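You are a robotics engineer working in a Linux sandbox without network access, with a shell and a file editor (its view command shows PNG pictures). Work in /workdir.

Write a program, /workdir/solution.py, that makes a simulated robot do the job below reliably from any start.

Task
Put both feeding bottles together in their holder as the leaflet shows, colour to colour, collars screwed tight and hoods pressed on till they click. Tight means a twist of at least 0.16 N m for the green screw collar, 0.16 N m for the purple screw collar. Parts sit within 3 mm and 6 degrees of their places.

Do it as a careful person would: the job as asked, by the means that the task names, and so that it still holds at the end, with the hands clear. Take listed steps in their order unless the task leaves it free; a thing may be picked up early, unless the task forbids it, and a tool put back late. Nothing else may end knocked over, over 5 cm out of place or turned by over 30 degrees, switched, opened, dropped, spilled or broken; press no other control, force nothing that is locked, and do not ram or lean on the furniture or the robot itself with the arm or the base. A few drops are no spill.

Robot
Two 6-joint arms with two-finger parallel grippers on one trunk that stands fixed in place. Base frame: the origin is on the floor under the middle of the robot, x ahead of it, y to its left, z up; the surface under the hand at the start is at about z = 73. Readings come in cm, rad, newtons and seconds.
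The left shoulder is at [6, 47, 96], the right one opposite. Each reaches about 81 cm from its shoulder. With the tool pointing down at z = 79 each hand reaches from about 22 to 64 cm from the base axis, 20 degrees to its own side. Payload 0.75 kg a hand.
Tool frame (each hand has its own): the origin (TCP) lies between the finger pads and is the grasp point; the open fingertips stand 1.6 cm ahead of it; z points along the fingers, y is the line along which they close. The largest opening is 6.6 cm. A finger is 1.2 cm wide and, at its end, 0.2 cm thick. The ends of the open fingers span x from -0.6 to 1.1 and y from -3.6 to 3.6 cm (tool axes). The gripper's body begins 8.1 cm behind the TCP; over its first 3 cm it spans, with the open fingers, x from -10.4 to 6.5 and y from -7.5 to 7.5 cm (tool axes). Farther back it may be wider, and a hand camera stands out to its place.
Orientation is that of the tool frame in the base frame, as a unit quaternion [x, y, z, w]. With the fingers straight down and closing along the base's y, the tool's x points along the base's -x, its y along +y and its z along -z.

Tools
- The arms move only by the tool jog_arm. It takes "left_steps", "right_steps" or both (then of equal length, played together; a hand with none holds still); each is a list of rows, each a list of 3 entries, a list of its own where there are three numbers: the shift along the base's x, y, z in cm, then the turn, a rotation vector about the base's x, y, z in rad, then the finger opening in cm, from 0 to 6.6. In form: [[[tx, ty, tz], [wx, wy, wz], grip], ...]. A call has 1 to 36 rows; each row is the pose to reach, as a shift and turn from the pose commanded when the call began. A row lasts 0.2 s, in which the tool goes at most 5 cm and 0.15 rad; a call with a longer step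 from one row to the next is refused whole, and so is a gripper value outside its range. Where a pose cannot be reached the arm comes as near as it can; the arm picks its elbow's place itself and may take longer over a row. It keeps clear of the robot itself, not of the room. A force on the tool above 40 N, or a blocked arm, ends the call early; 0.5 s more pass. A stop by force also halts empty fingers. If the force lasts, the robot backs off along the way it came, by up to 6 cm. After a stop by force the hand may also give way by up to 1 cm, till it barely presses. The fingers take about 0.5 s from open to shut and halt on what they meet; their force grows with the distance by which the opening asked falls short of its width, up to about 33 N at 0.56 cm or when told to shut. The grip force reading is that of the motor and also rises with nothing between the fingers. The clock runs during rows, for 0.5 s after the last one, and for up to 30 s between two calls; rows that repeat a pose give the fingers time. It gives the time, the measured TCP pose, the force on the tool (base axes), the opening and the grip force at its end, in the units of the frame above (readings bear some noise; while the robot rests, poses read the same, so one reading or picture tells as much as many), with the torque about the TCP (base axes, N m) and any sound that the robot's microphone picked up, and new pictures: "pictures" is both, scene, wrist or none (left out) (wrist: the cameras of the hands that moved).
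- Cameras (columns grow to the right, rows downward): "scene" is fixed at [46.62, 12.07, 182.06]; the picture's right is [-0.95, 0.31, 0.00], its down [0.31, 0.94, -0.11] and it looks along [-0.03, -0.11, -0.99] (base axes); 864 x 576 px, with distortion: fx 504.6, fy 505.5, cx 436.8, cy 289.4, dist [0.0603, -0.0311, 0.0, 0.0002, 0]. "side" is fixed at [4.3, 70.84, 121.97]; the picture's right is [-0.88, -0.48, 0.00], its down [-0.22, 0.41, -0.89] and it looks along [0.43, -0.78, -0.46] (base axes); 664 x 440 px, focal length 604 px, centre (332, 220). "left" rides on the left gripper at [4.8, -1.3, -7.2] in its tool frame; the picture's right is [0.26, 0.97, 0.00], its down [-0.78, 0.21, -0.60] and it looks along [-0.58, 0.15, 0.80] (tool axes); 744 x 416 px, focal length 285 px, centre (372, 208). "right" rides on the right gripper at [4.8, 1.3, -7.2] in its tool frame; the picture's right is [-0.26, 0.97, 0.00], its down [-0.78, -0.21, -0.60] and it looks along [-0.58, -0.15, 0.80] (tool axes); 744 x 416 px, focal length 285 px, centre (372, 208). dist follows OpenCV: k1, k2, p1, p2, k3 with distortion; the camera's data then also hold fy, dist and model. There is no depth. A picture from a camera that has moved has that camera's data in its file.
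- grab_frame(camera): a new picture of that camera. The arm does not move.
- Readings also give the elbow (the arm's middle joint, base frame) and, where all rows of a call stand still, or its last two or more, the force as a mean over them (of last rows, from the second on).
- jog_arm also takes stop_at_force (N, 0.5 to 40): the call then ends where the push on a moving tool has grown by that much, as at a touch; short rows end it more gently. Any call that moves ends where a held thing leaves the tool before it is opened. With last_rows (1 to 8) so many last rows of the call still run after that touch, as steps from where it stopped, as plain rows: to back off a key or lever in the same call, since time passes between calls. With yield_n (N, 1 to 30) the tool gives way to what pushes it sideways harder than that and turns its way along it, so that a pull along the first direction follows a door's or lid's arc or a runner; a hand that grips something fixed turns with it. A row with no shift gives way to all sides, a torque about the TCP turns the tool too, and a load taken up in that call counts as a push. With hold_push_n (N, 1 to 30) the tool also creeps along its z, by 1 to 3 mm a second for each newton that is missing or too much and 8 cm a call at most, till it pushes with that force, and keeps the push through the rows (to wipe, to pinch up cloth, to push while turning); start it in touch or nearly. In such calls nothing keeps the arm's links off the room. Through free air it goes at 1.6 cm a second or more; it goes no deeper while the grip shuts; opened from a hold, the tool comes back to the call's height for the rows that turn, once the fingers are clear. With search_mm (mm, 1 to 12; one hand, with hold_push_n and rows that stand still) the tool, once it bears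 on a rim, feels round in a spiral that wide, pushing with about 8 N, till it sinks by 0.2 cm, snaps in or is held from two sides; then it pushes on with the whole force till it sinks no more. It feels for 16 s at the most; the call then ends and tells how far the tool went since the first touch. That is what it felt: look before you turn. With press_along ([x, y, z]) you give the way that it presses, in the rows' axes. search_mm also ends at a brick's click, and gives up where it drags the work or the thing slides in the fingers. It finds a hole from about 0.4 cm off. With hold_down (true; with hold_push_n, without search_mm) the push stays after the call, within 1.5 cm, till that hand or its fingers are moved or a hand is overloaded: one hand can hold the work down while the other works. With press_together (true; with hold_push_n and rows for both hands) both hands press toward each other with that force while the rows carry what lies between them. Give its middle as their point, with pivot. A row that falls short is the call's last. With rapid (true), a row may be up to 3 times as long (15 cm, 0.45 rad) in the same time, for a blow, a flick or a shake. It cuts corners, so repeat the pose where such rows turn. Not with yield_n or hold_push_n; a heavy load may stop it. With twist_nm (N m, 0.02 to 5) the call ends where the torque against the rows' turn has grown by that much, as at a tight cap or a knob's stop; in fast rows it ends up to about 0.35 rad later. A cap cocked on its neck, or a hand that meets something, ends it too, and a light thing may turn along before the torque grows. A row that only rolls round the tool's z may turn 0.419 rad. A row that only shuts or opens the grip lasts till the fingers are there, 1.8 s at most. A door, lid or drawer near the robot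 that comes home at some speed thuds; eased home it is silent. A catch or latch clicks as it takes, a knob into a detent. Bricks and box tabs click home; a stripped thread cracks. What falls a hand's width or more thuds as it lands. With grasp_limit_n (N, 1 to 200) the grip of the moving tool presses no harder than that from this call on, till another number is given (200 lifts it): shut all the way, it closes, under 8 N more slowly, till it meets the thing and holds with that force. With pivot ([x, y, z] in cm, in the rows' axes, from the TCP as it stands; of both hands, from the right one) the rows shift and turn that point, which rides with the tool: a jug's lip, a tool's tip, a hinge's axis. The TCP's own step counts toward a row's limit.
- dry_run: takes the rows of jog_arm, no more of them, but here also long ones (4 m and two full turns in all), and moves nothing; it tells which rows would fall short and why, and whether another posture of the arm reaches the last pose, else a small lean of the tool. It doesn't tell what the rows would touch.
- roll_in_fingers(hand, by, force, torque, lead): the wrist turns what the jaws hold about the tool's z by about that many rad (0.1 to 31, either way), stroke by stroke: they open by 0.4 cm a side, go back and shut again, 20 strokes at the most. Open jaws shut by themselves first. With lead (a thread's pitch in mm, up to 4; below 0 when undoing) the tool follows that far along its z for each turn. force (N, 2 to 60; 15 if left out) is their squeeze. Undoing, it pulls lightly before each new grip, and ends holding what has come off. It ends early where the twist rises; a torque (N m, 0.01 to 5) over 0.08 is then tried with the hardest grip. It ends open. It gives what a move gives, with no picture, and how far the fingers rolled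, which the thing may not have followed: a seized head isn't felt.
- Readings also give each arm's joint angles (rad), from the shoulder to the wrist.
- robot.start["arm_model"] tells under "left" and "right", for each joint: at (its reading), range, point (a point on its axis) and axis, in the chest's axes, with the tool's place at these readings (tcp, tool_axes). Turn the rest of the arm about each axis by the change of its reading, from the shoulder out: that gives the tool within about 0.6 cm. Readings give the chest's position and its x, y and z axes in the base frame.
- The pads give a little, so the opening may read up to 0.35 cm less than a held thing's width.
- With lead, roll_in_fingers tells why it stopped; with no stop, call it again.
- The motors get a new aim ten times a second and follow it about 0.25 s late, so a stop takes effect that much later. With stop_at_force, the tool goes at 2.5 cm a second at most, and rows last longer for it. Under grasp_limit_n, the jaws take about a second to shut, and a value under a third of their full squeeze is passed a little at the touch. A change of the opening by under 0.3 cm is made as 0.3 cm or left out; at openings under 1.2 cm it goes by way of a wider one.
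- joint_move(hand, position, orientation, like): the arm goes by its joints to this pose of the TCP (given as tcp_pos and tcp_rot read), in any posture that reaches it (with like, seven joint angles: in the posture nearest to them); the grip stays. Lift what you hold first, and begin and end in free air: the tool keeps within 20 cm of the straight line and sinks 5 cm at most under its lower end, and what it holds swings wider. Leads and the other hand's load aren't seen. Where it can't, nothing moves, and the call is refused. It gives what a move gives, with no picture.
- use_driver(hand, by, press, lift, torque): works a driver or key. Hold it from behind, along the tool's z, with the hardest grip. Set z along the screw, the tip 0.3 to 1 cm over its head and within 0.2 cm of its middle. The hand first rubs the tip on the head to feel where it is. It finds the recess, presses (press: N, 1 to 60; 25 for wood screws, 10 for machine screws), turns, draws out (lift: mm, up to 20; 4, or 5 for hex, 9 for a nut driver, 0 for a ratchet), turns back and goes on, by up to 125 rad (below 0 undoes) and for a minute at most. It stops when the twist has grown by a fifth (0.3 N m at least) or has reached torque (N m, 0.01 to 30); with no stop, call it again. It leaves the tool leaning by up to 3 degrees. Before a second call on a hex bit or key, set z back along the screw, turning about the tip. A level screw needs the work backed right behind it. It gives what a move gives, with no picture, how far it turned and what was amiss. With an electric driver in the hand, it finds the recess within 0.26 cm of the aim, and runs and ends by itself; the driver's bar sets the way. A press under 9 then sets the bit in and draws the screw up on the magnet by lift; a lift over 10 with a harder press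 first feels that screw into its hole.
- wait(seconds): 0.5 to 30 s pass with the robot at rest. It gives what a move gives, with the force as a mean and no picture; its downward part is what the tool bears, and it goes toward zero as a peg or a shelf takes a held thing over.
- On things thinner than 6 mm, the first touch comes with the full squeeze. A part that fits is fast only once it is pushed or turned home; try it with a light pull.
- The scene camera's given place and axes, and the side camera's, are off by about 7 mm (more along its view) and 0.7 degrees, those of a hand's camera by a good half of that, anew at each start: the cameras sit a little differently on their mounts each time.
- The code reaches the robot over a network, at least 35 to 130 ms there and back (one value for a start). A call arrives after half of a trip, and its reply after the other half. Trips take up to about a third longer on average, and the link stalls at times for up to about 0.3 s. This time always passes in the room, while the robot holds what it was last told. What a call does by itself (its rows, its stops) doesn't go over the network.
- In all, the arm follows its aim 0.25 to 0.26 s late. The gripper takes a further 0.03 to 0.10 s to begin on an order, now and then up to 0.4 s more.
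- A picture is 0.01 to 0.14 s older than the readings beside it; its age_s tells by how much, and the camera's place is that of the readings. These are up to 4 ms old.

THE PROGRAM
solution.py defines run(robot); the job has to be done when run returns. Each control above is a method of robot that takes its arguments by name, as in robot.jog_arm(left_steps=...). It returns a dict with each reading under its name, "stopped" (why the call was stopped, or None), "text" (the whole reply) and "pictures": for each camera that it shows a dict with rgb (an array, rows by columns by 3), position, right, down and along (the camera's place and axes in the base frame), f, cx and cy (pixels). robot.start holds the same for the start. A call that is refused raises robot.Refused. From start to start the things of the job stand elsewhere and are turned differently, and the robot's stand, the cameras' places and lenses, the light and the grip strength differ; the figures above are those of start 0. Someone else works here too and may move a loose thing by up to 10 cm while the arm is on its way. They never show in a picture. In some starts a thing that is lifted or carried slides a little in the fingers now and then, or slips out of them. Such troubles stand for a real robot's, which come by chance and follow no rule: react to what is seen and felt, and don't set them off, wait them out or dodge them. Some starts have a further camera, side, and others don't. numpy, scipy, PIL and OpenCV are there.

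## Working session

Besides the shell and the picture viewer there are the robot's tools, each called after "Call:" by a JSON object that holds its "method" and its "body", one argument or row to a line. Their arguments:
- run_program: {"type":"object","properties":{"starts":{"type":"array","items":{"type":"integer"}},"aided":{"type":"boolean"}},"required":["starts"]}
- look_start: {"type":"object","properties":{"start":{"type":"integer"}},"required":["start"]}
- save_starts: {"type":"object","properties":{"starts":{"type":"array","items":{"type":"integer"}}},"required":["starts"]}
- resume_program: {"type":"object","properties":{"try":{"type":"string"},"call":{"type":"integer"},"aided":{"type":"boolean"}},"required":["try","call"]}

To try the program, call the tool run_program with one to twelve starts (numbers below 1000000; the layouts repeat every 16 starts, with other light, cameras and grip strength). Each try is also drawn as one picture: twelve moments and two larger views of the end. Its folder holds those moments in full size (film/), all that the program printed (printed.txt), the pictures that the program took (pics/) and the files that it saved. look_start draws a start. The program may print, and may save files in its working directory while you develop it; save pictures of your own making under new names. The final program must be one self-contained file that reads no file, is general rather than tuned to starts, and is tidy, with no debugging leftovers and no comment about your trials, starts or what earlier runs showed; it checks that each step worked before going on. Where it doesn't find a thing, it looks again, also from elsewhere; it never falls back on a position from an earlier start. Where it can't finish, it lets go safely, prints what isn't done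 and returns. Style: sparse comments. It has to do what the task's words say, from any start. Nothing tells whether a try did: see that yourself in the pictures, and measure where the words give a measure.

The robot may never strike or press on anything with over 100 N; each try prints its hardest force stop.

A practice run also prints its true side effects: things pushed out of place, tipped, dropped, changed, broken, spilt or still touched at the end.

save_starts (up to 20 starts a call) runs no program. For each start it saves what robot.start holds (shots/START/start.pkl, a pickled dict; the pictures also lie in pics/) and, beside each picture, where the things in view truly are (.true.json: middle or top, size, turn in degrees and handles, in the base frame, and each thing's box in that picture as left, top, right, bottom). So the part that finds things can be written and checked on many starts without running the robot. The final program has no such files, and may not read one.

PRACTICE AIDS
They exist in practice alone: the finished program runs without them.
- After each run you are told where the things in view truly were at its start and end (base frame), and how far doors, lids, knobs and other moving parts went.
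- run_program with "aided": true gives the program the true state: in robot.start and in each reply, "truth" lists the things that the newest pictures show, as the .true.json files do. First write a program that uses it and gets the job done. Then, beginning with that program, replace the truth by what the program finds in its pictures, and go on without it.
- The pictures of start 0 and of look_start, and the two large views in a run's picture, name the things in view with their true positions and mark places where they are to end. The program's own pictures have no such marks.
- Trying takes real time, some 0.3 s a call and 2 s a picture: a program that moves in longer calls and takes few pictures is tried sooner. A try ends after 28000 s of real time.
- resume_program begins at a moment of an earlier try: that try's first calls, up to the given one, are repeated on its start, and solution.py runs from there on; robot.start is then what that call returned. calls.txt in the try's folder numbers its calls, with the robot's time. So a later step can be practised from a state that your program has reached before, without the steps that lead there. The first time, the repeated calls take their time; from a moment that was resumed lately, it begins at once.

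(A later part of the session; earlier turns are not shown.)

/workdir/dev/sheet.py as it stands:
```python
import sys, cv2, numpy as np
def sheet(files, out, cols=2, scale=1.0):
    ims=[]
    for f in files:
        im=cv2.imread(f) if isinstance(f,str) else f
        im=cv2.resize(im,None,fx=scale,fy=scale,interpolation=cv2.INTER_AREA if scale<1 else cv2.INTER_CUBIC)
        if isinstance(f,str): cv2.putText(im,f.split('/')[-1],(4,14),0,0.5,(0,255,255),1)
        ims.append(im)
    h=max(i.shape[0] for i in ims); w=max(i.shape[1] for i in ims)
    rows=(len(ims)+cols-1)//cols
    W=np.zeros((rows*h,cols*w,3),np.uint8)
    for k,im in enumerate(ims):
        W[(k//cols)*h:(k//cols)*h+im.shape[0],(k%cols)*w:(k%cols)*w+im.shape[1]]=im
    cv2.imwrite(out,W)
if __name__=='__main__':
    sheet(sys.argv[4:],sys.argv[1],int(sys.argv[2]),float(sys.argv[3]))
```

Call:
{"method": "run_program", "body": {
  "starts": [1056,1057,1058,1059,1060,1061,1062,1063,1064,1065,1066,1067]
}}

```text
start 1056: the program ran to its end; ended at 883 s after 588 calls; force stops 0; side effects: none; picture: runs/052_start1056/film.png
truly, at the start (base frame, cm): twin bottle holder middle [41.1, -13.9, 74.8], turned -23.0 degrees; green banded bottle middle [56.8, 31.3, 79.2], turned 62.0 degrees; blue vent tube middle [43.9, 36.9, 77.4], turned 20.0 degrees; amber teat middle [56.2, 20.0, 75.8], turned 104.0 degrees; purple banded bottle middle [54.0, -40.2, 79.2], turned 28.0 degrees; blue vent tube middle [35.1, -25.4, 77.4], turned -7.0 degrees; amber teat middle [51.3, -28.0, 75.8], turned 159.0 degrees; green screw collar middle [38.7, 22.6, 75.1], turned 10.0 degrees; green teat hood middle [46.0, 28.5, 75.9], turned -90.0 degrees; purple screw collar middle [48.5, -46.1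, 75.1], turned -119.0 degrees; purple teat hood middle [40.8, -42.3, 75.6], turned 108.0 degrees; green bottle board middle [48.5, 22.0, 74.9], turned -90.0 degrees; purple bottle board middle [54.4, -38.4, 74.9], turned -113.0 degrees
truly, at the end (base frame, cm): twin bottle holder middle [42.6, -0.3, 74.8], turned -83.0 degrees; green banded bottle middle [42.1, 4.4, 79.5], turned -16.0 degrees; blue vent tube middle [42.1, 4.4, 82.1], turned -38.0 degrees; amber teat middle [42.1, 4.4, 87.2], turned 88.0 degrees; purple banded bottle middle [43.2, -5.0, 79.5], turned -17.0 degrees; blue vent tube middle [43.2, -5.1, 82.1], turned -96.0 degrees; amber teat middle [43.2, -5.1, 87.2], turned 103.0 degrees; green screw collar middle [42.1, 4.4, 85.0], turned -166.0 degrees; green teat hood middle [42.1, 4.4, 88.0], turned -143.0 degrees; purple screw collar middle [43.2, -5.0, 85.0], turned 36.0 degrees; purple teat hood middle [43.2, -5.0, 88.0], turned 25.0 degrees; purple bottle board middle [54.4, -38.4, 74.9], turned -113.0 degrees

start 1057: the program ran to its end; ended at 1200 s after 674 calls; force stops 0; side effects: fb purple vent on the floor; picture: runs/052_start1057/film.png
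truly, at the start (base frame, cm): twin bottle holder middle [41.4, -4.6, 74.8], turned -50.0 degrees; green banded bottle middle [49.3, 30.1, 79.2], turned -50.0 degrees; blue vent tube middle [42.2, 42.0, 77.4], turned 108.0 degrees; amber teat middle [58.0, 28.2, 75.8], turned -7.0 degrees; purple banded bottle middle [66.7, -25.8, 75.5], turned 101.0 degrees; blue vent tube middle [63.0, -44.4, 77.4], turned 100.0 degrees; amber teat middle [36.9, -20.9, 75.6], turned -91.0 degrees; green screw collar middle [37.9, 23.8, 75.0], turned -17.0 degrees; green teat hood middle [55.1, 41.9, 75.1], turned 128.0 degrees; purple screw collar middle [33.1, -29.3, 74.3], turned 165.0 degrees; purple teat hood middle [41.7, -36.1, 75.9], turned 125.0 degrees; purple bottle board middle [49.0, -28.4, 74.9], turned -85.0 degrees; green bottle board middle [48.9, 25.5, 74.9], turned -88.0 degrees
truly, at the end (base frame, cm): twin bottle holder middle [41.7, -1.4, 74.8], turned -69.0 degrees; green banded bottle middle [40.0, 3.0, 79.5], turned -89.0 degrees; blue vent tube middle [40.0, 3.0, 82.1], turned 69.0 degrees; amber teat middle [58.0, 28.2, 75.8], turned -7.0 degrees; purple banded bottle middle [43.4, -5.9, 79.5], turned 133.0 degrees; blue vent tube middle [20.0, -14.3, 4.8], turned 131.0 degrees; amber teat middle [36.9, -20.9, 75.6], turned -91.0 degrees; green screw collar middle [37.9, 23.8, 75.0], turned -17.0 degrees; green teat hood middle [55.1, 41.9, 75.1], turned 128.0 degrees; purple screw collar middle [33.1, -29.3, 74.3], turned 165.0 degrees; purple teat hood middle [41.7, -36.1, 75.9], turned 125.0 degrees; purple bottle board middle [49.0, -28.4, 74.9], turned -85.0 degrees; green bottle board middle [48.9, 25.5, 74.9], turned -88.0 degrees
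Stopped because the blue vent is not to be found. Not done: vent (purple set), teat (green set), teat (purple set), collar (green set), collar (purple set), hood (green set), hood (purple set)

start 1058: the program ran to its end; ended at 958 s after 597 calls; force stops 0; side effects: none; picture: runs/052_start1058/film.png
truly, at the start (base frame, cm): twin bottle holder middle [52.7, -7.1, 74.8], turned 158.0 degrees; green banded bottle middle [51.2, 21.2, 79.2], turned -176.0 degrees; blue vent tube middle [42.2, 18.7, 78.2], turned -155.0 degrees; amber teat middle [40.1, 11.2, 75.8], turned 41.0 degrees; purple banded bottle middle [65.4, -46.6, 78.4], turned 173.0 degrees; blue vent tube middle [54.7, -21.5, 77.4], turned 19.0 degrees; amber teat middle [35.3, -21.7, 75.0], turned -72.0 degrees; green screw collar middle [52.3, 35.4, 74.3], turned 13.0 degrees; green teat hood middle [42.2, 36.5, 75.1], turned -16.0 degrees; purple screw collar middle [47.7, -38.7, 75.1], turned 101.0 degrees; purple teat hood middle [36.7, -44.4, 75.6], turned -16.0 degrees; purple bottle board middle [49.5, -36.0, 74.9], turned -90.0 degrees; green bottle board middle [48.4, 17.4, 74.9], turned -96.0 degrees
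truly, at the end (base frame, cm): twin bottle holder middle [42.3, -6.8, 74.8], turned -62.0 degrees; green banded bottle middle [40.1, -2.5, 79.5], turned 42.0 degrees; blue vent tube middle [40.1, -2.5, 82.1], turned 125.0 degrees; amber teat middle [40.1, -2.5, 87.2], turned -44.0 degrees; purple banded bottle middle [44.5, -11.1, 79.5], turned -124.0 degrees; blue vent tube middle [44.6, -11.1, 82.1], turned 34.0 degrees; amber teat middle [44.6, -11.1, 87.2], turned -53.0 degrees; green screw collar middle [40.1, -2.5, 85.0], turned -11.0 degrees; green teat hood middle [40.1, -2.5, 88.0], turned 73.0 degrees; purple screw collar middle [44.5, -11.1, 85.0], turned -26.0 degrees; purple teat hood middle [44.5, -11.1, 88.0], turned 120.0 degrees; purple bottle board middle [49.5, -36.0, 74.9], turned -90.0 degrees

start 1059: the program ran to its end; ended at 1142 s after 711 calls; force stops 0; side effects: none; picture: runs/052_start1059/film.png
truly, at the start (base frame, cm): twin bottle holder middle [45.3, -13.5, 74.8], turned 148.0 degrees; green banded bottle middle [57.5, 20.7, 79.2], turned 60.0 degrees; blue vent tube middle [35.2, 11.0, 77.4], turned 139.0 degrees; amber teat middle [35.1, 31.1, 75.0], turned 42.0 degrees; purple banded bottle middle [65.7, -39.8, 78.4], turned -178.0 degrees; blue vent tube middle [54.6, -31.3, 78.2], turned -30.0 degrees; amber teat middle [33.8, -31.9, 75.0], turned 154.0 degrees; green screw collar middle [52.6, 31.1, 74.3], turned -177.0 degrees; green teat hood middle [43.6, 31.0, 75.1], turned -65.0 degrees; purple screw collar middle [36.3, -40.7, 74.3], turned -112.0 degrees; purple teat hood middle [39.2, -49.5, 75.7], turned -136.0 degrees; purple bottle board middle [50.0, -40.7, 74.9], turned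 -87.0 degrees; green bottle board middle [49.2, 16.2, 74.9], turned -89.0 degrees
truly, at the end (base frame, cm): twin bottle holder middle [40.7, -5.7, 74.8], turned -62.0 degrees; green banded bottle middle [38.5, -1.4, 79.5], turned 132.0 degrees; blue vent tube middle [38.4, -1.5, 82.1], turned 2.0 degrees; amber teat middle [38.4, -1.5, 87.2], turned 76.0 degrees; purple banded bottle middle [43.0, -9.8, 79.5], turned 119.0 degrees; blue vent tube middle [43.1, -9.8, 82.1], turned -106.0 degrees; amber teat middle [43.1, -9.8, 87.2], turned -26.0 degrees; green screw collar middle [38.5, -1.4, 85.0], turned 123.0 degrees; green teat hood middle [38.5, -1.4, 88.0], turned -7.0 degrees; purple screw collar middle [43.0, -9.8, 85.0], turned -79.0 degrees; purple teat hood middle [43.0, -9.8, 88.0], turned -178.0 degrees; purple bottle board middle [50.0, -40.7, 74.9], turned -87.0 degrees

start 1060: the program ran to its end; ended at 999 s after 651 calls; force stops 0; side effects: none; picture: runs/052_start1060/film.png
truly, at the start (base frame, cm): twin bottle holder middle [45.3, -6.0, 74.8], turned -120.0 degrees; green banded bottle middle [58.8, 22.1, 79.2], turned 15.0 degrees; blue vent tube middle [60.5, 16.1, 78.2], turned -82.0 degrees; amber teat middle [46.8, 17.0, 75.8], turned 124.0 degrees; purple banded bottle middle [68.0, -46.5, 75.5], turned -101.0 degrees; blue vent tube middle [56.7, -29.7, 78.2], turned -111.0 degrees; amber teat middle [41.7, -21.1, 75.0], turned 169.0 degrees; green screw collar middle [58.7, 33.4, 74.8], turned 10.0 degrees; green teat hood middle [43.6, 26.5, 75.9], turned -62.0 degrees; purple screw collar middle [40.0, -34.8, 75.1], turned 107.0 degrees; purple teat hood middle [48.7, -43.7, 75.9], turned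 150.0 degrees; green bottle board middle [53.7, 21.2, 74.9], turned -82.0 degrees; purple bottle board middle [50.1, -38.5, 74.9], turned -97.0 degrees
truly, at the end (base frame, cm): twin bottle holder middle [47.0, -8.7, 74.8], turned -50.0 degrees; green banded bottle middle [43.9, -5.0, 79.5], turned -33.0 degrees; blue vent tube middle [43.9, -5.0, 82.1], turned -139.0 degrees; amber teat middle [43.9, -5.0, 87.2], turned 24.0 degrees; purple banded bottle middle [50.0, -12.4, 79.5], turned -101.0 degrees; blue vent tube middle [50.0, -12.5, 82.1], turned -117.0 degrees; amber teat middle [50.0, -12.5, 87.2], turned -174.0 degrees; green screw collar middle [43.9, -5.0, 85.0], turned 86.0 degrees; green teat hood middle [43.9, -5.0, 87.9], turned -172.0 degrees; purple screw collar middle [50.0, -12.4, 85.0], turned 110.0 degrees; purple teat hood middle [50.0, -12.4, 88.0], turned -171.0 degrees; purple bottle board middle [50.1, -38.5, 74.9], turned -97.0 degrees

start 1061: the program ran to its end; ended at 1008 s after 675 calls; force stops 0; side effects: none; picture: runs/052_start1061/film.png
truly, at the start (base frame, cm): twin bottle holder middle [53.1, -10.4, 74.8], turned 118.0 degrees; green banded bottle middle [59.9, 23.7, 79.2], turned -141.0 degrees; blue vent tube middle [56.8, 32.7, 77.4], turned 110.0 degrees; amber teat middle [50.1, 30.8, 75.8], turned 162.0 degrees; purple banded bottle middle [61.0, -44.9, 79.2], turned 136.0 degrees; blue vent tube middle [39.4, -25.9, 77.4], turned 104.0 degrees; amber teat middle [53.5, -30.7, 75.8], turned 96.0 degrees; green screw collar middle [46.1, 19.0, 75.1], turned 2.0 degrees; green teat hood middle [63.6, 33.7, 75.6], turned 81.0 degrees; purple screw collar middle [51.8, -45.3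, 75.1], turned -70.0 degrees; purple teat hood middle [70.5, -39.8, 75.1], turned -157.0 degrees; green bottle board middle [53.5, 22.0, 74.9], turned -90.0 degrees; purple bottle board middle [54.5, -36.0, 74.9], turned -90.0 degrees
truly, at the end (base frame, cm): twin bottle holder middle [41.4, 1.2, 74.8], turned -100.0 degrees; green banded bottle middle [42.2, 6.0, 79.5], turned 135.0 degrees; blue vent tube middle [42.2, 6.0, 82.1], turned 62.0 degrees; amber teat middle [42.2, 6.0, 87.2], turned 122.0 degrees; purple banded bottle middle [40.6, -3.5, 79.5], turned 13.0 degrees; blue vent tube middle [40.6, -3.6, 82.1], turned -44.0 degrees; amber teat middle [40.6, -3.6, 87.2], turned -41.0 degrees; green screw collar middle [42.2, 6.0, 85.0], turned 171.0 degrees; green teat hood middle [42.2, 6.0, 88.0], turned 3.0 degrees; purple screw collar middle [40.6, -3.5, 85.0], turned -9.0 degrees; purple teat hood middle [40.6, -3.5, 88.0], turned -92.0 degrees

start 1062: the program ran to its end; ended at 894 s after 554 calls; force stops 0; side effects: none; picture: runs/052_start1062/film.png
truly, at the start (base frame, cm): twin bottle holder middle [41.2, -19.8, 74.8], turned -18.0 degrees; green banded bottle middle [54.5, 22.0, 79.2], turned -90.0 degrees; blue vent tube middle [56.9, 30.3, 77.4], turned 0.0 degrees; amber teat middle [47.4, 17.8, 75.8], turned -96.0 degrees; purple banded bottle middle [58.2, -37.7, 79.2], turned -113.0 degrees; blue vent tube middle [40.4, -32.2, 78.2], turned 156.0 degrees; amber teat middle [56.1, -55.8, 75.0], turned 105.0 degrees; green screw collar middle [41.8, 28.5, 74.8], turned -134.0 degrees; green teat hood middle [34.7, 16.1, 75.1], turned -79.0 degrees; purple screw collar middle [44.5, -47.4, 75.1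], turned 7.0 degrees; purple teat hood middle [35.0, -44.2, 75.1], turned -80.0 degrees; purple bottle board middle [50.2, -40.7, 74.9], turned -89.0 degrees; green bottle board middle [48.5, 17.0, 74.9], turned -90.0 degrees
truly, at the end (base frame, cm): twin bottle holder middle [41.5, -6.3, 74.8], turned -47.0 degrees; green banded bottle middle [38.2, -2.8, 79.5], turned 177.0 degrees; blue vent tube middle [38.2, -2.8, 82.1], turned -92.0 degrees; amber teat middle [38.2, -2.8, 87.2], turned 158.0 degrees; purple banded bottle middle [44.6, -9.9, 79.5], turned -136.0 degrees; blue vent tube middle [44.6, -9.8, 82.1], turned 134.0 degrees; amber teat middle [44.6, -9.8, 87.2], turned 65.0 degrees; green screw collar middle [38.2, -2.8, 85.0], turned -152.0 degrees; green teat hood middle [38.2, -2.8, 88.0], turned -143.0 degrees; purple screw collar middle [44.6, -9.9, 85.0], turned 129.0 degrees; purple teat hood middle [44.6, -9.9, 88.0], turned 87.0 degrees; purple bottle board middle [50.2, -40.7, 74.9], turned -89.0 degrees

start 1063: the program ran to its end; ended at 940 s after 602 calls; force stops 0; side effects: none; picture: runs/052_start1063/film.png
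truly, at the start (base frame, cm): twin bottle holder middle [50.6, -10.2, 74.8], turned -92.0 degrees; green banded bottle middle [58.1, 13.3, 79.2], turned -92.0 degrees; blue vent tube middle [38.4, 30.7, 77.4], turned 96.0 degrees; amber teat middle [54.3, 20.8, 75.8], turned 8.0 degrees; purple banded bottle middle [54.7, -49.2, 79.2], turned 85.0 degrees; blue vent tube middle [55.6, -31.4, 78.2], turned 40.0 degrees; amber teat middle [33.5, -26.5, 75.0], turned 142.0 degrees; green screw collar middle [37.1, 14.1, 74.8], turned -14.0 degrees; green teat hood middle [52.0, 31.1, 75.1], turned -134.0 degrees; purple screw collar middle [65.9, -45.6, 74.3], turned -141.0 degrees; purple teat hood middle [34.4, -37.1, 75.1], turned -41.0 degrees; green bottle board middle [49.3, 15.1, 74.9], turned -94.0 degrees; purple bottle board middle [49.5, -41.0, 74.9], turned -90.0 degrees; feeding bottle leaflet middle [77.7, -9.2, 86.3], turned -75.0 degrees
truly, at the end (base frame, cm): twin bottle holder middle [41.9, -6.9, 74.8], turned -62.0 degrees; green banded bottle middle [39.8, -2.7, 79.5], turned -132.0 degrees; blue vent tube middle [39.8, -2.6, 82.1], turned -140.0 degrees; amber teat middle [39.8, -2.6, 87.2], turned -42.0 degrees; purple banded bottle middle [44.2, -11.1, 79.5], turned 109.0 degrees; blue vent tube middle [44.3, -11.1, 82.1], turned 18.0 degrees; amber teat middle [44.3, -11.1, 87.2], turned 139.0 degrees; green screw collar middle [39.8, -2.7, 85.0], turned -66.0 degrees; green teat hood middle [39.8, -2.7, 88.0], turned 118.0 degrees; purple screw collar middle [44.2, -11.1, 85.0], turned 41.0 degrees; purple teat hood middle [44.2, -11.1, 88.0], turned 93.0 degrees; purple bottle board middle [49.5, -41.0, 74.9], turned -90.0 degrees

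start 1064: the program ran to its end; ended at 1091 s after 686 calls; force stops 0; side effects: none; picture: runs/052_start1064/film.png
truly, at the start (base frame, cm): twin bottle holder middle [56.3, -10.1, 74.8], turned -148.0 degrees; green banded bottle middle [57.4, 33.3, 79.2], turned 12.0 degrees; blue vent tube middle [61.3, 23.3, 78.2], turned 43.0 degrees; amber teat middle [40.5, 18.4, 75.6], turned 97.0 degrees; purple banded bottle middle [71.7, -34.8, 78.4], turned 14.0 degrees; blue vent tube middle [58.2, -30.2, 78.2], turned -109.0 degrees; amber teat middle [53.2, -28.4, 75.8], turned -109.0 degrees; green screw collar middle [50.3, 19.8, 75.1], turned 69.0 degrees; green teat hood middle [48.2, 36.1, 75.7], turned -149.0 degrees; purple screw collar middle [39.8, -31.7, 75.1], turned 23.0 degrees; purple teat hood middle [46.1, -39.2, 75.9], turned -109.0 degrees; purple bottle board middle [50.6, -33.9, 74.9], turned -109.0 degrees; green bottle board middle [52.1, 24.8, 74.9], turned -91.0 degrees
truly, at the end (base frame, cm): twin bottle holder middle [42.7, 0.6, 74.8], turned -97.0 degrees; green banded bottle middle [43.3, 5.4, 79.5], turned -76.0 degrees; blue vent tube middle [43.2, 5.4, 82.1], turned -9.0 degrees; amber teat middle [43.2, 5.4, 87.2], turned -173.0 degrees; purple banded bottle middle [42.2, -4.2, 79.5], turned 75.0 degrees; blue vent tube middle [42.3, -4.2, 82.1], turned -105.0 degrees; amber teat middle [42.3, -4.2, 87.2], turned 156.0 degrees; green screw collar middle [43.3, 5.4, 85.0], turned 150.0 degrees; green teat hood middle [43.3, 5.4, 87.9], turned 111.0 degrees; purple screw collar middle [42.2, -4.2, 85.0], turned 95.0 degrees; purple teat hood middle [42.2, -4.2, 88.0], turned -77.0 degrees;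 purple bottle board middle [50.6, -33.9, 74.9], turned -109.0 degrees

start 1065: the program ran to its end; ended at 921 s after 610 calls; force stops 0; side effects: none; picture: runs/052_start1065/film.png
truly, at the start (base frame, cm): twin bottle holder middle [36.2, -1.9, 74.8], turned 17.0 degrees; green banded bottle middle [37.1, 50.8, 78.4], turned 84.0 degrees; blue vent tube middle [45.0, 34.0, 78.2], turned 11.0 degrees; amber teat middle [34.1, 31.9, 75.8], turned -120.0 degrees; purple banded bottle middle [61.9, -17.2, 78.4], turned 123.0 degrees; blue vent tube middle [42.8, -35.7, 77.4], turned -165.0 degrees; amber teat middle [29.1, -13.4, 75.0], turned 137.0 degrees; green screw collar middle [30.2, 39.1, 74.9], turned -53.0 degrees; green teat hood middle [47.2, 50.6, 75.1], turned 43.0 degrees; purple screw collar middle [59.0, -29.2, 74.3], turned 5.0 degrees; purple teat hood middle [29.3, -31.5, 75.1], turned -67.0 degrees; purple bottle board middle [44.5, -21.0, 74.9], turned -90.0 degrees; green bottle board middle [40.0, 33.0, 74.9], turned -120.0 degrees
truly, at the end (base frame, cm): twin bottle holder middle [40.8, 1.3, 74.8], turned -83.0 degrees; green banded bottle middle [40.3, 6.0, 79.5], turned -84.0 degrees; blue vent tube middle [40.3, 6.0, 82.1], turned -131.0 degrees; amber teat middle [40.4, 6.0, 87.2], turned 15.0 degrees; purple banded bottle middle [41.5, -3.5, 79.5], turned 51.0 degrees; blue vent tube middle [41.5, -3.4, 82.1], turned 117.0 degrees; amber teat middle [41.5, -3.4, 87.2], turned -37.0 degrees; green screw collar middle [40.3, 6.0, 85.0], turned -141.0 degrees; green teat hood middle [40.3, 6.0, 88.0], turned -26.0 degrees; purple screw collar middle [41.5, -3.5, 85.0], turned 119.0 degrees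; purple teat hood middle [41.5, -3.5, 88.0], turned -150.0 degrees; green bottle board middle [40.0, 33.0, 74.9], turned -120.0 degrees

start 1066: the program ran to its end; ended at 1020 s after 621 calls; force stops 0; side effects: none; picture: runs/052_start1066/film.png
truly, at the start (base frame, cm): twin bottle holder middle [44.6, -8.6, 74.8], turned 80.0 degrees; green banded bottle middle [50.7, 41.2, 78.4], turned 44.0 degrees; blue vent tube middle [50.1, 32.9, 78.2], turned -105.0 degrees; amber teat middle [37.9, 20.5, 75.8], turned -113.0 degrees; purple banded bottle middle [62.6, -39.4, 75.5], turned -83.0 degrees; blue vent tube middle [47.5, -23.4, 78.2], turned -25.0 degrees; amber teat middle [27.4, -22.4, 75.0], turned 155.0 degrees; green screw collar middle [37.8, 41.3, 74.3], turned -172.0 degrees; green teat hood middle [30.8, 27.1, 75.6], turned -96.0 degrees; purple screw collar middle [32.6, -35.4, 75.1], turned -161.0 degrees; purple teat hood middle [48.0, -35.4, 75.9], turned 132.0 degrees; purple bottle board middle [43.4, -31.3, 74.9], turned -88.0 degrees; green bottle board middle [43.5, 27.0, 74.9], turned -90.0 degrees; feeding bottle leaflet middle [76.2, -5.2, 86.3], turned -75.0 degrees
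truly, at the end (base frame, cm): twin bottle holder middle [41.0, -1.9, 74.8], turned -61.0 degrees; green banded bottle middle [38.8, 2.3, 79.5], turned -25.0 degrees; blue vent tube middle [38.8, 2.3, 82.1], turned -160.0 degrees; amber teat middle [38.8, 2.3, 87.2], turned -175.0 degrees; purple banded bottle middle [43.4, -6.1, 79.5], turned 3.0 degrees; blue vent tube middle [43.4, -6.0, 82.1], turned -41.0 degrees; amber teat middle [43.4, -6.0, 87.2], turned 56.0 degrees; green screw collar middle [38.8, 2.3, 85.0], turned 107.0 degrees; green teat hood middle [38.8, 2.3, 88.0], turned -55.0 degrees; purple screw collar middle [43.4, -6.1, 85.0], turned -96.0 degrees; purple teat hood middle [43.4, -6.1, 88.0], turned 172.0 degrees; purple bottle board middle [43.4, -31.3, 74.9], turned -88.0 degrees; green bottle board middle [43.5, 27.0, 74.9], turned -90.0 degrees

start 1067: the program ran to its end; ended at 834 s after 517 calls; force stops 0; side effects: none; picture: runs/052_start1067/film.png
truly, at the start (base frame, cm): twin bottle holder middle [40.8, -0.6, 74.8], turned 15.0 degrees; green banded bottle middle [43.7, 22.3, 79.2], turned 26.0 degrees; blue vent tube middle [38.6, 35.3, 78.2], turned -59.0 degrees; amber teat middle [36.0, 20.3, 75.4], turned 18.0 degrees; purple banded bottle middle [62.5, -41.4, 78.4], turned -130.0 degrees; blue vent tube middle [44.9, -23.0, 78.2], turned 61.0 degrees; amber teat middle [34.6, -21.8, 75.0], turned -27.0 degrees; green screw collar middle [46.3, 41.4, 74.3], turned 135.0 degrees; green teat hood middle [52.4, 30.8, 75.9], turned -169.0 degrees; purple screw collar middle [66.1, -26.7, 74.3], turned -135.0 degrees; purple teat hood middle [51.0, -32.9, 75.9], turned 60.0 degrees; green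 bottle board middle [48.5, 27.0, 74.9], turned -90.0 degrees; purple bottle board middle [49.5, -31.0, 74.9], turned -90.0 degrees
truly, at the end (base frame, cm): twin bottle holder middle [42.2, -0.7, 74.8], turned -74.0 degrees; green banded bottle middle [41.0, 3.9, 79.5], turned -36.0 degrees; blue vent tube middle [41.0, 4.0, 82.1], turned -133.0 degrees; amber teat middle [41.0, 4.0, 87.2], turned -178.0 degrees; purple banded bottle middle [43.6, -5.2, 79.5], turned -99.0 degrees; blue vent tube middle [43.5, -5.2, 82.1], turned 50.0 degrees; amber teat middle [43.5, -5.2, 87.2], turned 123.0 degrees; green screw collar middle [41.0, 3.9, 85.0], turned -39.0 degrees; green teat hood middle [41.0, 3.9, 88.0], turned 162.0 degrees; purple screw collar middle [43.6, -5.2, 85.0], turned 70.0 degrees; purple teat hood middle [43.6, -5.2, 88.0], turned 88.0 degrees; green bottle board middle [48.5, 27.0, 74.9], turned -90.0 degrees; purple bottle board middle [49.5, -31.0, 74.9], turned -90.0 degrees
```

```bash
cd /workdir; P=runs/052_start1057/pics; ls $P | grep png | sed 's/.png//' | awk -F_ '$1>150 && $1<330' | tr '\n' ' '; ls runs/052_start1057/film | tr '\n' ' '
```

```text
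153_right 159_right 162_right 164_right 174_right 183_right 199_right 203_right 205_right 207_scene 209_left 213_left 217_left 220_left 222_left 224_left 237_left 240_left 242_left 244_scene 246_right 248_right 250_right 257_right 262_scene 264_right 266_scene 267_scene 269_left 271_left 273_left 275_left 277_left 280_left 282_left 284_left 286_left 288_left 290_left 293_left 296_right 298_right 300_right 302_right 304_right 307_right 309_right 311_right 313_right 315_right 317_right 319_right 322_scene 324_right 326_scene 327_scene 329_left 00_0s.png 01_71s.png 02_154s.png 03_285s.png 04_475s.png 05_575s.png 06_693s.png 07_840s.png 08_948s.png 09_1004s.png 10_1107s.png 11_1200s.png 
```

```bash
cd /workdir && P=runs/052_start1057/pics; python3 dev/sheet.py /tmp/s.png 3 0.5 $P/250_right.png $P/257_right.png $P/264_right.png $P/244_scene.png $P/262_scene.png $P/266_scene.png; awk '$1>=225 && $1<=250 {printf "%s:%s:%s ", $1, $2, $4}' runs/052_start1057/calls.txt; for n in 250 257; do cut -c1-60 $P/${n}_right.json | head -5 | tr '\n' ' '; echo; done
```

```text
225:366.8:jog_arm 226:370.7:jog_arm 227:370.8:grab_frame 228:375.4:jog_arm 229:375.5:grab_frame 230:380.3:jog_arm 231:380.4:grab_frame 232:380.9:grab_frame 233:384.6:jog_arm 234:384.7:grab_frame 235:387.4:jog_arm 236:387.5:grab_frame 237:390.1:jog_arm 238:390.2:grab_frame 239:395.2:jog_arm 240:395.3:grab_frame 241:398.5:jog_arm 242:398.6:grab_frame 243:401.9:jog_arm 244:401.9:grab_frame 245:405.0:jog_arm 246:405.0:grab_frame 247:411.6:jog_arm 248:411.7:grab_frame 249:415.6:jog_arm 250:415.7:grab_frame {"position": [57.31, -43.14, 90.5], "right": [0.2235, 0.9745 
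{"position": [57.51, -43.29, 93.5], "right": [0.2318, 0.9727 
```

View /tmp/s.png

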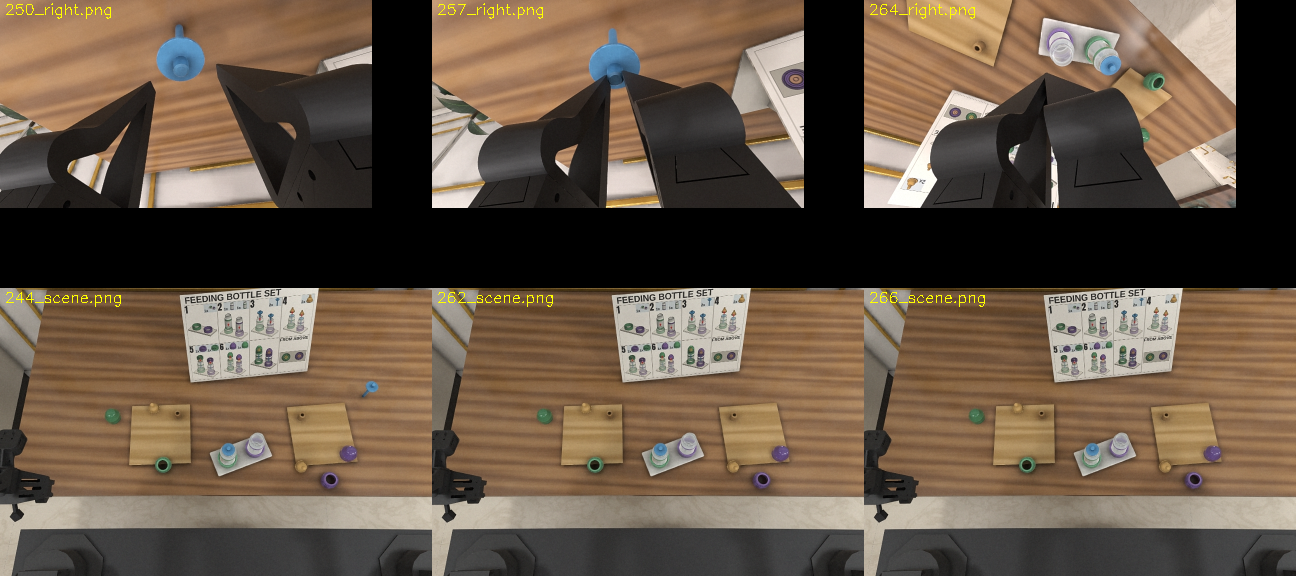

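```bash
cd /workdir && cat > solution.py <<'E'
def run(robot):
    print([l for l in robot.start['text'].splitlines() if not l.startswith(('left_', 'chest'))], robot.start['stopped'])
E
```

```text
(no output)
```

Call:
{"method": "resume_program", "body": {
  "try": "052_start1057",
  "call": 223
}}

```text
start 1057: the program ran to its end; ended at 361 s after 0 calls; force stops 0; side effects: fb purple vent is still touched; picture: runs/053_start1057/film.png
truly, at the start (base frame, cm): twin bottle holder middle [41.4, -4.6, 74.8], turned -50.0 degrees; green banded bottle middle [49.3, 30.1, 79.2], turned -50.0 degrees; blue vent tube middle [42.2, 42.0, 77.4], turned 108.0 degrees; amber teat middle [58.0, 28.2, 75.8], turned -7.0 degrees; purple banded bottle middle [66.7, -25.8, 75.5], turned 101.0 degrees; blue vent tube middle [63.0, -44.4, 77.4], turned 100.0 degrees; amber teat middle [36.9, -20.9, 75.6], turned -91.0 degrees; green screw collar middle [37.9, 23.8, 75.0], turned -17.0 degrees; green teat hood middle [55.1, 41.9, 75.1], turned 128.0 degrees; purple screw collar middle [33.1, -29.3, 74.3], turned 165.0 degrees; purple teat hood middle [41.7, -36.1, 75.9], turned 125.0 degrees; purple bottle board middle [49.0, -28.4, 74.9], turned -85.0 degrees; green bottle board middle [48.9, 25.5, 74.9], turned -88.0 degrees
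truly, at the end (base frame, cm): twin bottle holder middle [41.7, -1.4, 74.8], turned -69.0 degrees; green banded bottle middle [40.0, 3.0, 79.5], turned -89.0 degrees; blue vent tube middle [40.0, 3.0, 82.1], turned 69.0 degrees; amber teat middle [58.0, 28.2, 75.8], turned -7.0 degrees; purple banded bottle middle [43.4, -5.9, 79.5], turned 133.0 degrees; blue vent tube middle [63.1, -44.6, 81.5], turned 100.0 degrees; amber teat middle [36.9, -20.9, 75.6], turned -91.0 degrees; green screw collar middle [37.9, 23.8, 75.0], turned -17.0 degrees; green teat hood middle [55.1, 41.9, 75.1], turned 128.0 degrees; purple screw collar middle [33.1, -29.3, 74.3], turned 165.0 degrees; purple teat hood middle [41.7, -36.1, 75.9], turned 125.0 degrees; purple bottle board middle [49.0, -28.4, 74.9], turned -85.0 degrees; feeding bottle leaflet middle [80.1, -4.0, 86.3], turned -84.0 degrees
['taken'] None
```

```bash
cd /workdir && cp dev/solution_052.py solution.py && cmp solution.py runs/052_start1067/solution.py && echo "solution.py = the 052 program"; wc -l solution.py; for d in runs/052_*; do echo -n "$(wc -c < $d/printed.txt) "; done
```

```text
solution.py = the 052 program
1695 solution.py
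0 193 0 0 0 0 0 0 0 0 0 0 
```

```bash
cd /workdir && cat > solution.py <<'E'
def run(robot):
    print([l for l in robot.start['text'].splitlines() if not l.startswith(('left_', 'chest'))], robot.start['stopped'])
E
```

```text
(no output)
```

Call:
{"method": "resume_program", "body": {
  "try": "052_start1057",
  "call": 224
}}

```text
start 1057: the program ran to its end; ended at 365 s after 0 calls; force stops 0; side effects: fb purple vent is still touched; picture: runs/054_start1057/film.png
truly, at the start (base frame, cm): twin bottle holder middle [41.4, -4.6, 74.8], turned -50.0 degrees; green banded bottle middle [49.3, 30.1, 79.2], turned -50.0 degrees; blue vent tube middle [42.2, 42.0, 77.4], turned 108.0 degrees; amber teat middle [58.0, 28.2, 75.8], turned -7.0 degrees; purple banded bottle middle [66.7, -25.8, 75.5], turned 101.0 degrees; blue vent tube middle [63.0, -44.4, 77.4], turned 100.0 degrees; amber teat middle [36.9, -20.9, 75.6], turned -91.0 degrees; green screw collar middle [37.9, 23.8, 75.0], turned -17.0 degrees; green teat hood middle [55.1, 41.9, 75.1], turned 128.0 degrees; purple screw collar middle [33.1, -29.3, 74.3], turned 165.0 degrees; purple teat hood middle [41.7, -36.1, 75.9], turned 125.0 degrees; purple bottle board middle [49.0, -28.4, 74.9], turned -85.0 degrees; green bottle board middle [48.9, 25.5, 74.9], turned -88.0 degrees
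truly, at the end (base frame, cm): twin bottle holder middle [41.7, -1.4, 74.8], turned -69.0 degrees; green banded bottle middle [40.0, 3.0, 79.5], turned -89.0 degrees; blue vent tube middle [40.0, 3.0, 82.1], turned 69.0 degrees; amber teat middle [58.0, 28.2, 75.8], turned -7.0 degrees; purple banded bottle middle [43.4, -5.9, 79.5], turned 133.0 degrees; blue vent tube middle [43.1, -14.8, 91.1], turned 152.0 degrees; amber teat middle [36.9, -20.9, 75.6], turned -91.0 degrees; green screw collar middle [37.9, 23.8, 75.0], turned -17.0 degrees; green teat hood middle [55.1, 41.9, 75.1], turned 128.0 degrees; purple screw collar middle [33.1, -29.3, 74.3], turned 165.0 degrees; purple teat hood middle [41.7, -36.1, 75.9], turned 125.0 degrees; purple bottle board middle [49.0, -28.4, 74.9], turned -85.0 degrees; feeding bottle leaflet middle [80.1, -4.0, 86.3], turned -84.0 degrees
['time: 365.1', 'right_tcp_pos: [43.33, -15.14, 96.55]', 'right_tcp_rot: [-0.447, 0.892, 0.023, 0.06]', 'right_force: [4.4, 3.5, 0.3]', 'right_moment: [0.04, 0.05, -0.04]', 'right_width: 1.06', 'right_grip_force: 18.4', 'right_joint angles: [0.7, 0.394, 0.0, 1.346, 0.017, 1.276, -0.232]', 'right_elbow: [19.01, -35.99, 121.41]', "right joints allow a turn about the tool's z of: [3.142, -2.793]"] None
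```

```bash
cd /workdir && cp dev/solution_052.py solution.py && cmp solution.py runs/052_start1067/solution.py && echo "solution.py = the 052 program"
```

```text
solution.py = the 052 program
```

```bash
cd /workdir && cat > solution.py <<'E'
def run(robot):
    print([l for l in robot.start['text'].splitlines() if not l.startswith(('left_', 'chest'))], robot.start['stopped'])
E
```

```text
(no output)
```

Call:
{"method": "resume_program", "body": {
  "try": "052_start1057",
  "call": 225
}}

```text
start 1057: the program ran to its end; ended at 367 s after 0 calls; force stops 0; side effects: fb purple vent is still touched; picture: runs/055_start1057/film.png
truly, at the start (base frame, cm): twin bottle holder middle [41.4, -4.6, 74.8], turned -50.0 degrees; green banded bottle middle [49.3, 30.1, 79.2], turned -50.0 degrees; blue vent tube middle [42.2, 42.0, 77.4], turned 108.0 degrees; amber teat middle [58.0, 28.2, 75.8], turned -7.0 degrees; purple banded bottle middle [66.7, -25.8, 75.5], turned 101.0 degrees; blue vent tube middle [63.0, -44.4, 77.4], turned 100.0 degrees; amber teat middle [36.9, -20.9, 75.6], turned -91.0 degrees; green screw collar middle [37.9, 23.8, 75.0], turned -17.0 degrees; green teat hood middle [55.1, 41.9, 75.1], turned 128.0 degrees; purple screw collar middle [33.1, -29.3, 74.3], turned 165.0 degrees; purple teat hood middle [41.7, -36.1, 75.9], turned 125.0 degrees; purple bottle board middle [49.0, -28.4, 74.9], turned -85.0 degrees; green bottle board middle [48.9, 25.5, 74.9], turned -88.0 degrees
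truly, at the end (base frame, cm): twin bottle holder middle [41.7, -1.4, 74.8], turned -69.0 degrees; green banded bottle middle [40.0, 3.0, 79.5], turned -89.0 degrees; blue vent tube middle [40.0, 3.0, 82.1], turned 69.0 degrees; amber teat middle [58.0, 28.2, 75.8], turned -7.0 degrees; purple banded bottle middle [43.4, -5.9, 79.5], turned 133.0 degrees; blue vent tube middle [43.1, -14.8, 91.1], turned 152.0 degrees; amber teat middle [36.9, -20.9, 75.6], turned -91.0 degrees; green screw collar middle [37.9, 23.8, 75.0], turned -17.0 degrees; green teat hood middle [55.1, 41.9, 75.1], turned 128.0 degrees; purple screw collar middle [33.1, -29.3, 74.3], turned 165.0 degrees; purple teat hood middle [41.7, -36.1, 75.9], turned 125.0 degrees; purple bottle board middle [49.0, -28.4, 74.9], turned -85.0 degrees; feeding bottle leaflet middle [80.1, -4.0, 86.3], turned -84.0 degrees
['time: 366.5', 'right_tcp_pos: [43.33, -15.14, 96.55]', 'right_tcp_rot: [-0.447, 0.892, 0.023, 0.06]', 'right_force: [4.0, 4.8, 0.3]', 'right_mean force: [4.23, 3.69, 0.11]', 'right_moment: [0.05, 0.02, -0.04]', 'right_width: 1.06', 'right_grip_force: 18.6', 'right_joint angles: [0.7, 0.393, 0.0, 1.347, 0.017, 1.276, -0.232]', 'right_elbow: [19.0, -36.0, 121.39]', "right joints allow a turn about the tool's z of: [3.142, -2.793]"] None
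```

```bash
cd /workdir && cp dev/solution_052.py solution.py && cmp solution.py runs/052_start1067/solution.py && echo "solution.py = the 052 program" && tail -4 solution.py
```

```text
solution.py = the 052 program


def run(robot):
    Job(robot).run()
```

```bash
cd /workdir && cmp solution.py dev/solution_052.py && cmp solution.py runs/052_start1067/solution.py && echo same; wc -l solution.py; ls runs | tail -20; cat runs/052_start1057/printed.txt; sed -n 215,240p runs/052_start1057/calls.txt
```

```text
same
1695 solution.py
049_start1053
049_start1054
049_start1055
050_start1047
051_start1047
052_start1056
052_start1057
052_start1058
052_start1059
052_start1060
052_start1061
052_start1062
052_start1063
052_start1064
052_start1065
052_start1066
052_start1067
053_start1057
054_start1057
055_start1057
Stopped because the blue vent is not to be found. Not done: vent (purple set), teat (green set), teat (purple set), collar (green set), collar (purple set), hood (green set), hood (purple set)
215 352.1 s jog_arm
216 352.1 s grab_frame
217 353.4 s jog_arm
218 354.4 s jog_arm
219 355.8 s jog_arm
220 356.8 s jog_arm
221 359.8 s jog_arm
222 361.4 s jog_arm
223 361.4 s grab_frame
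224 365.4 s jog_arm
225 366.8 s jog_arm
226 370.7 s jog_arm
227 370.8 s grab_frame
228 375.4 s jog_arm
229 375.5 s grab_frame
230 380.3 s jog_arm
231 380.4 s grab_frame
232 380.9 s grab_frame
233 384.6 s jog_arm
234 384.7 s grab_frame
235 387.4 s jog_arm
236 387.5 s grab_frame
237 390.1 s jog_arm
238 390.2 s grab_frame
239 395.2 s jog_arm
240 395.3 s grab_frame
```

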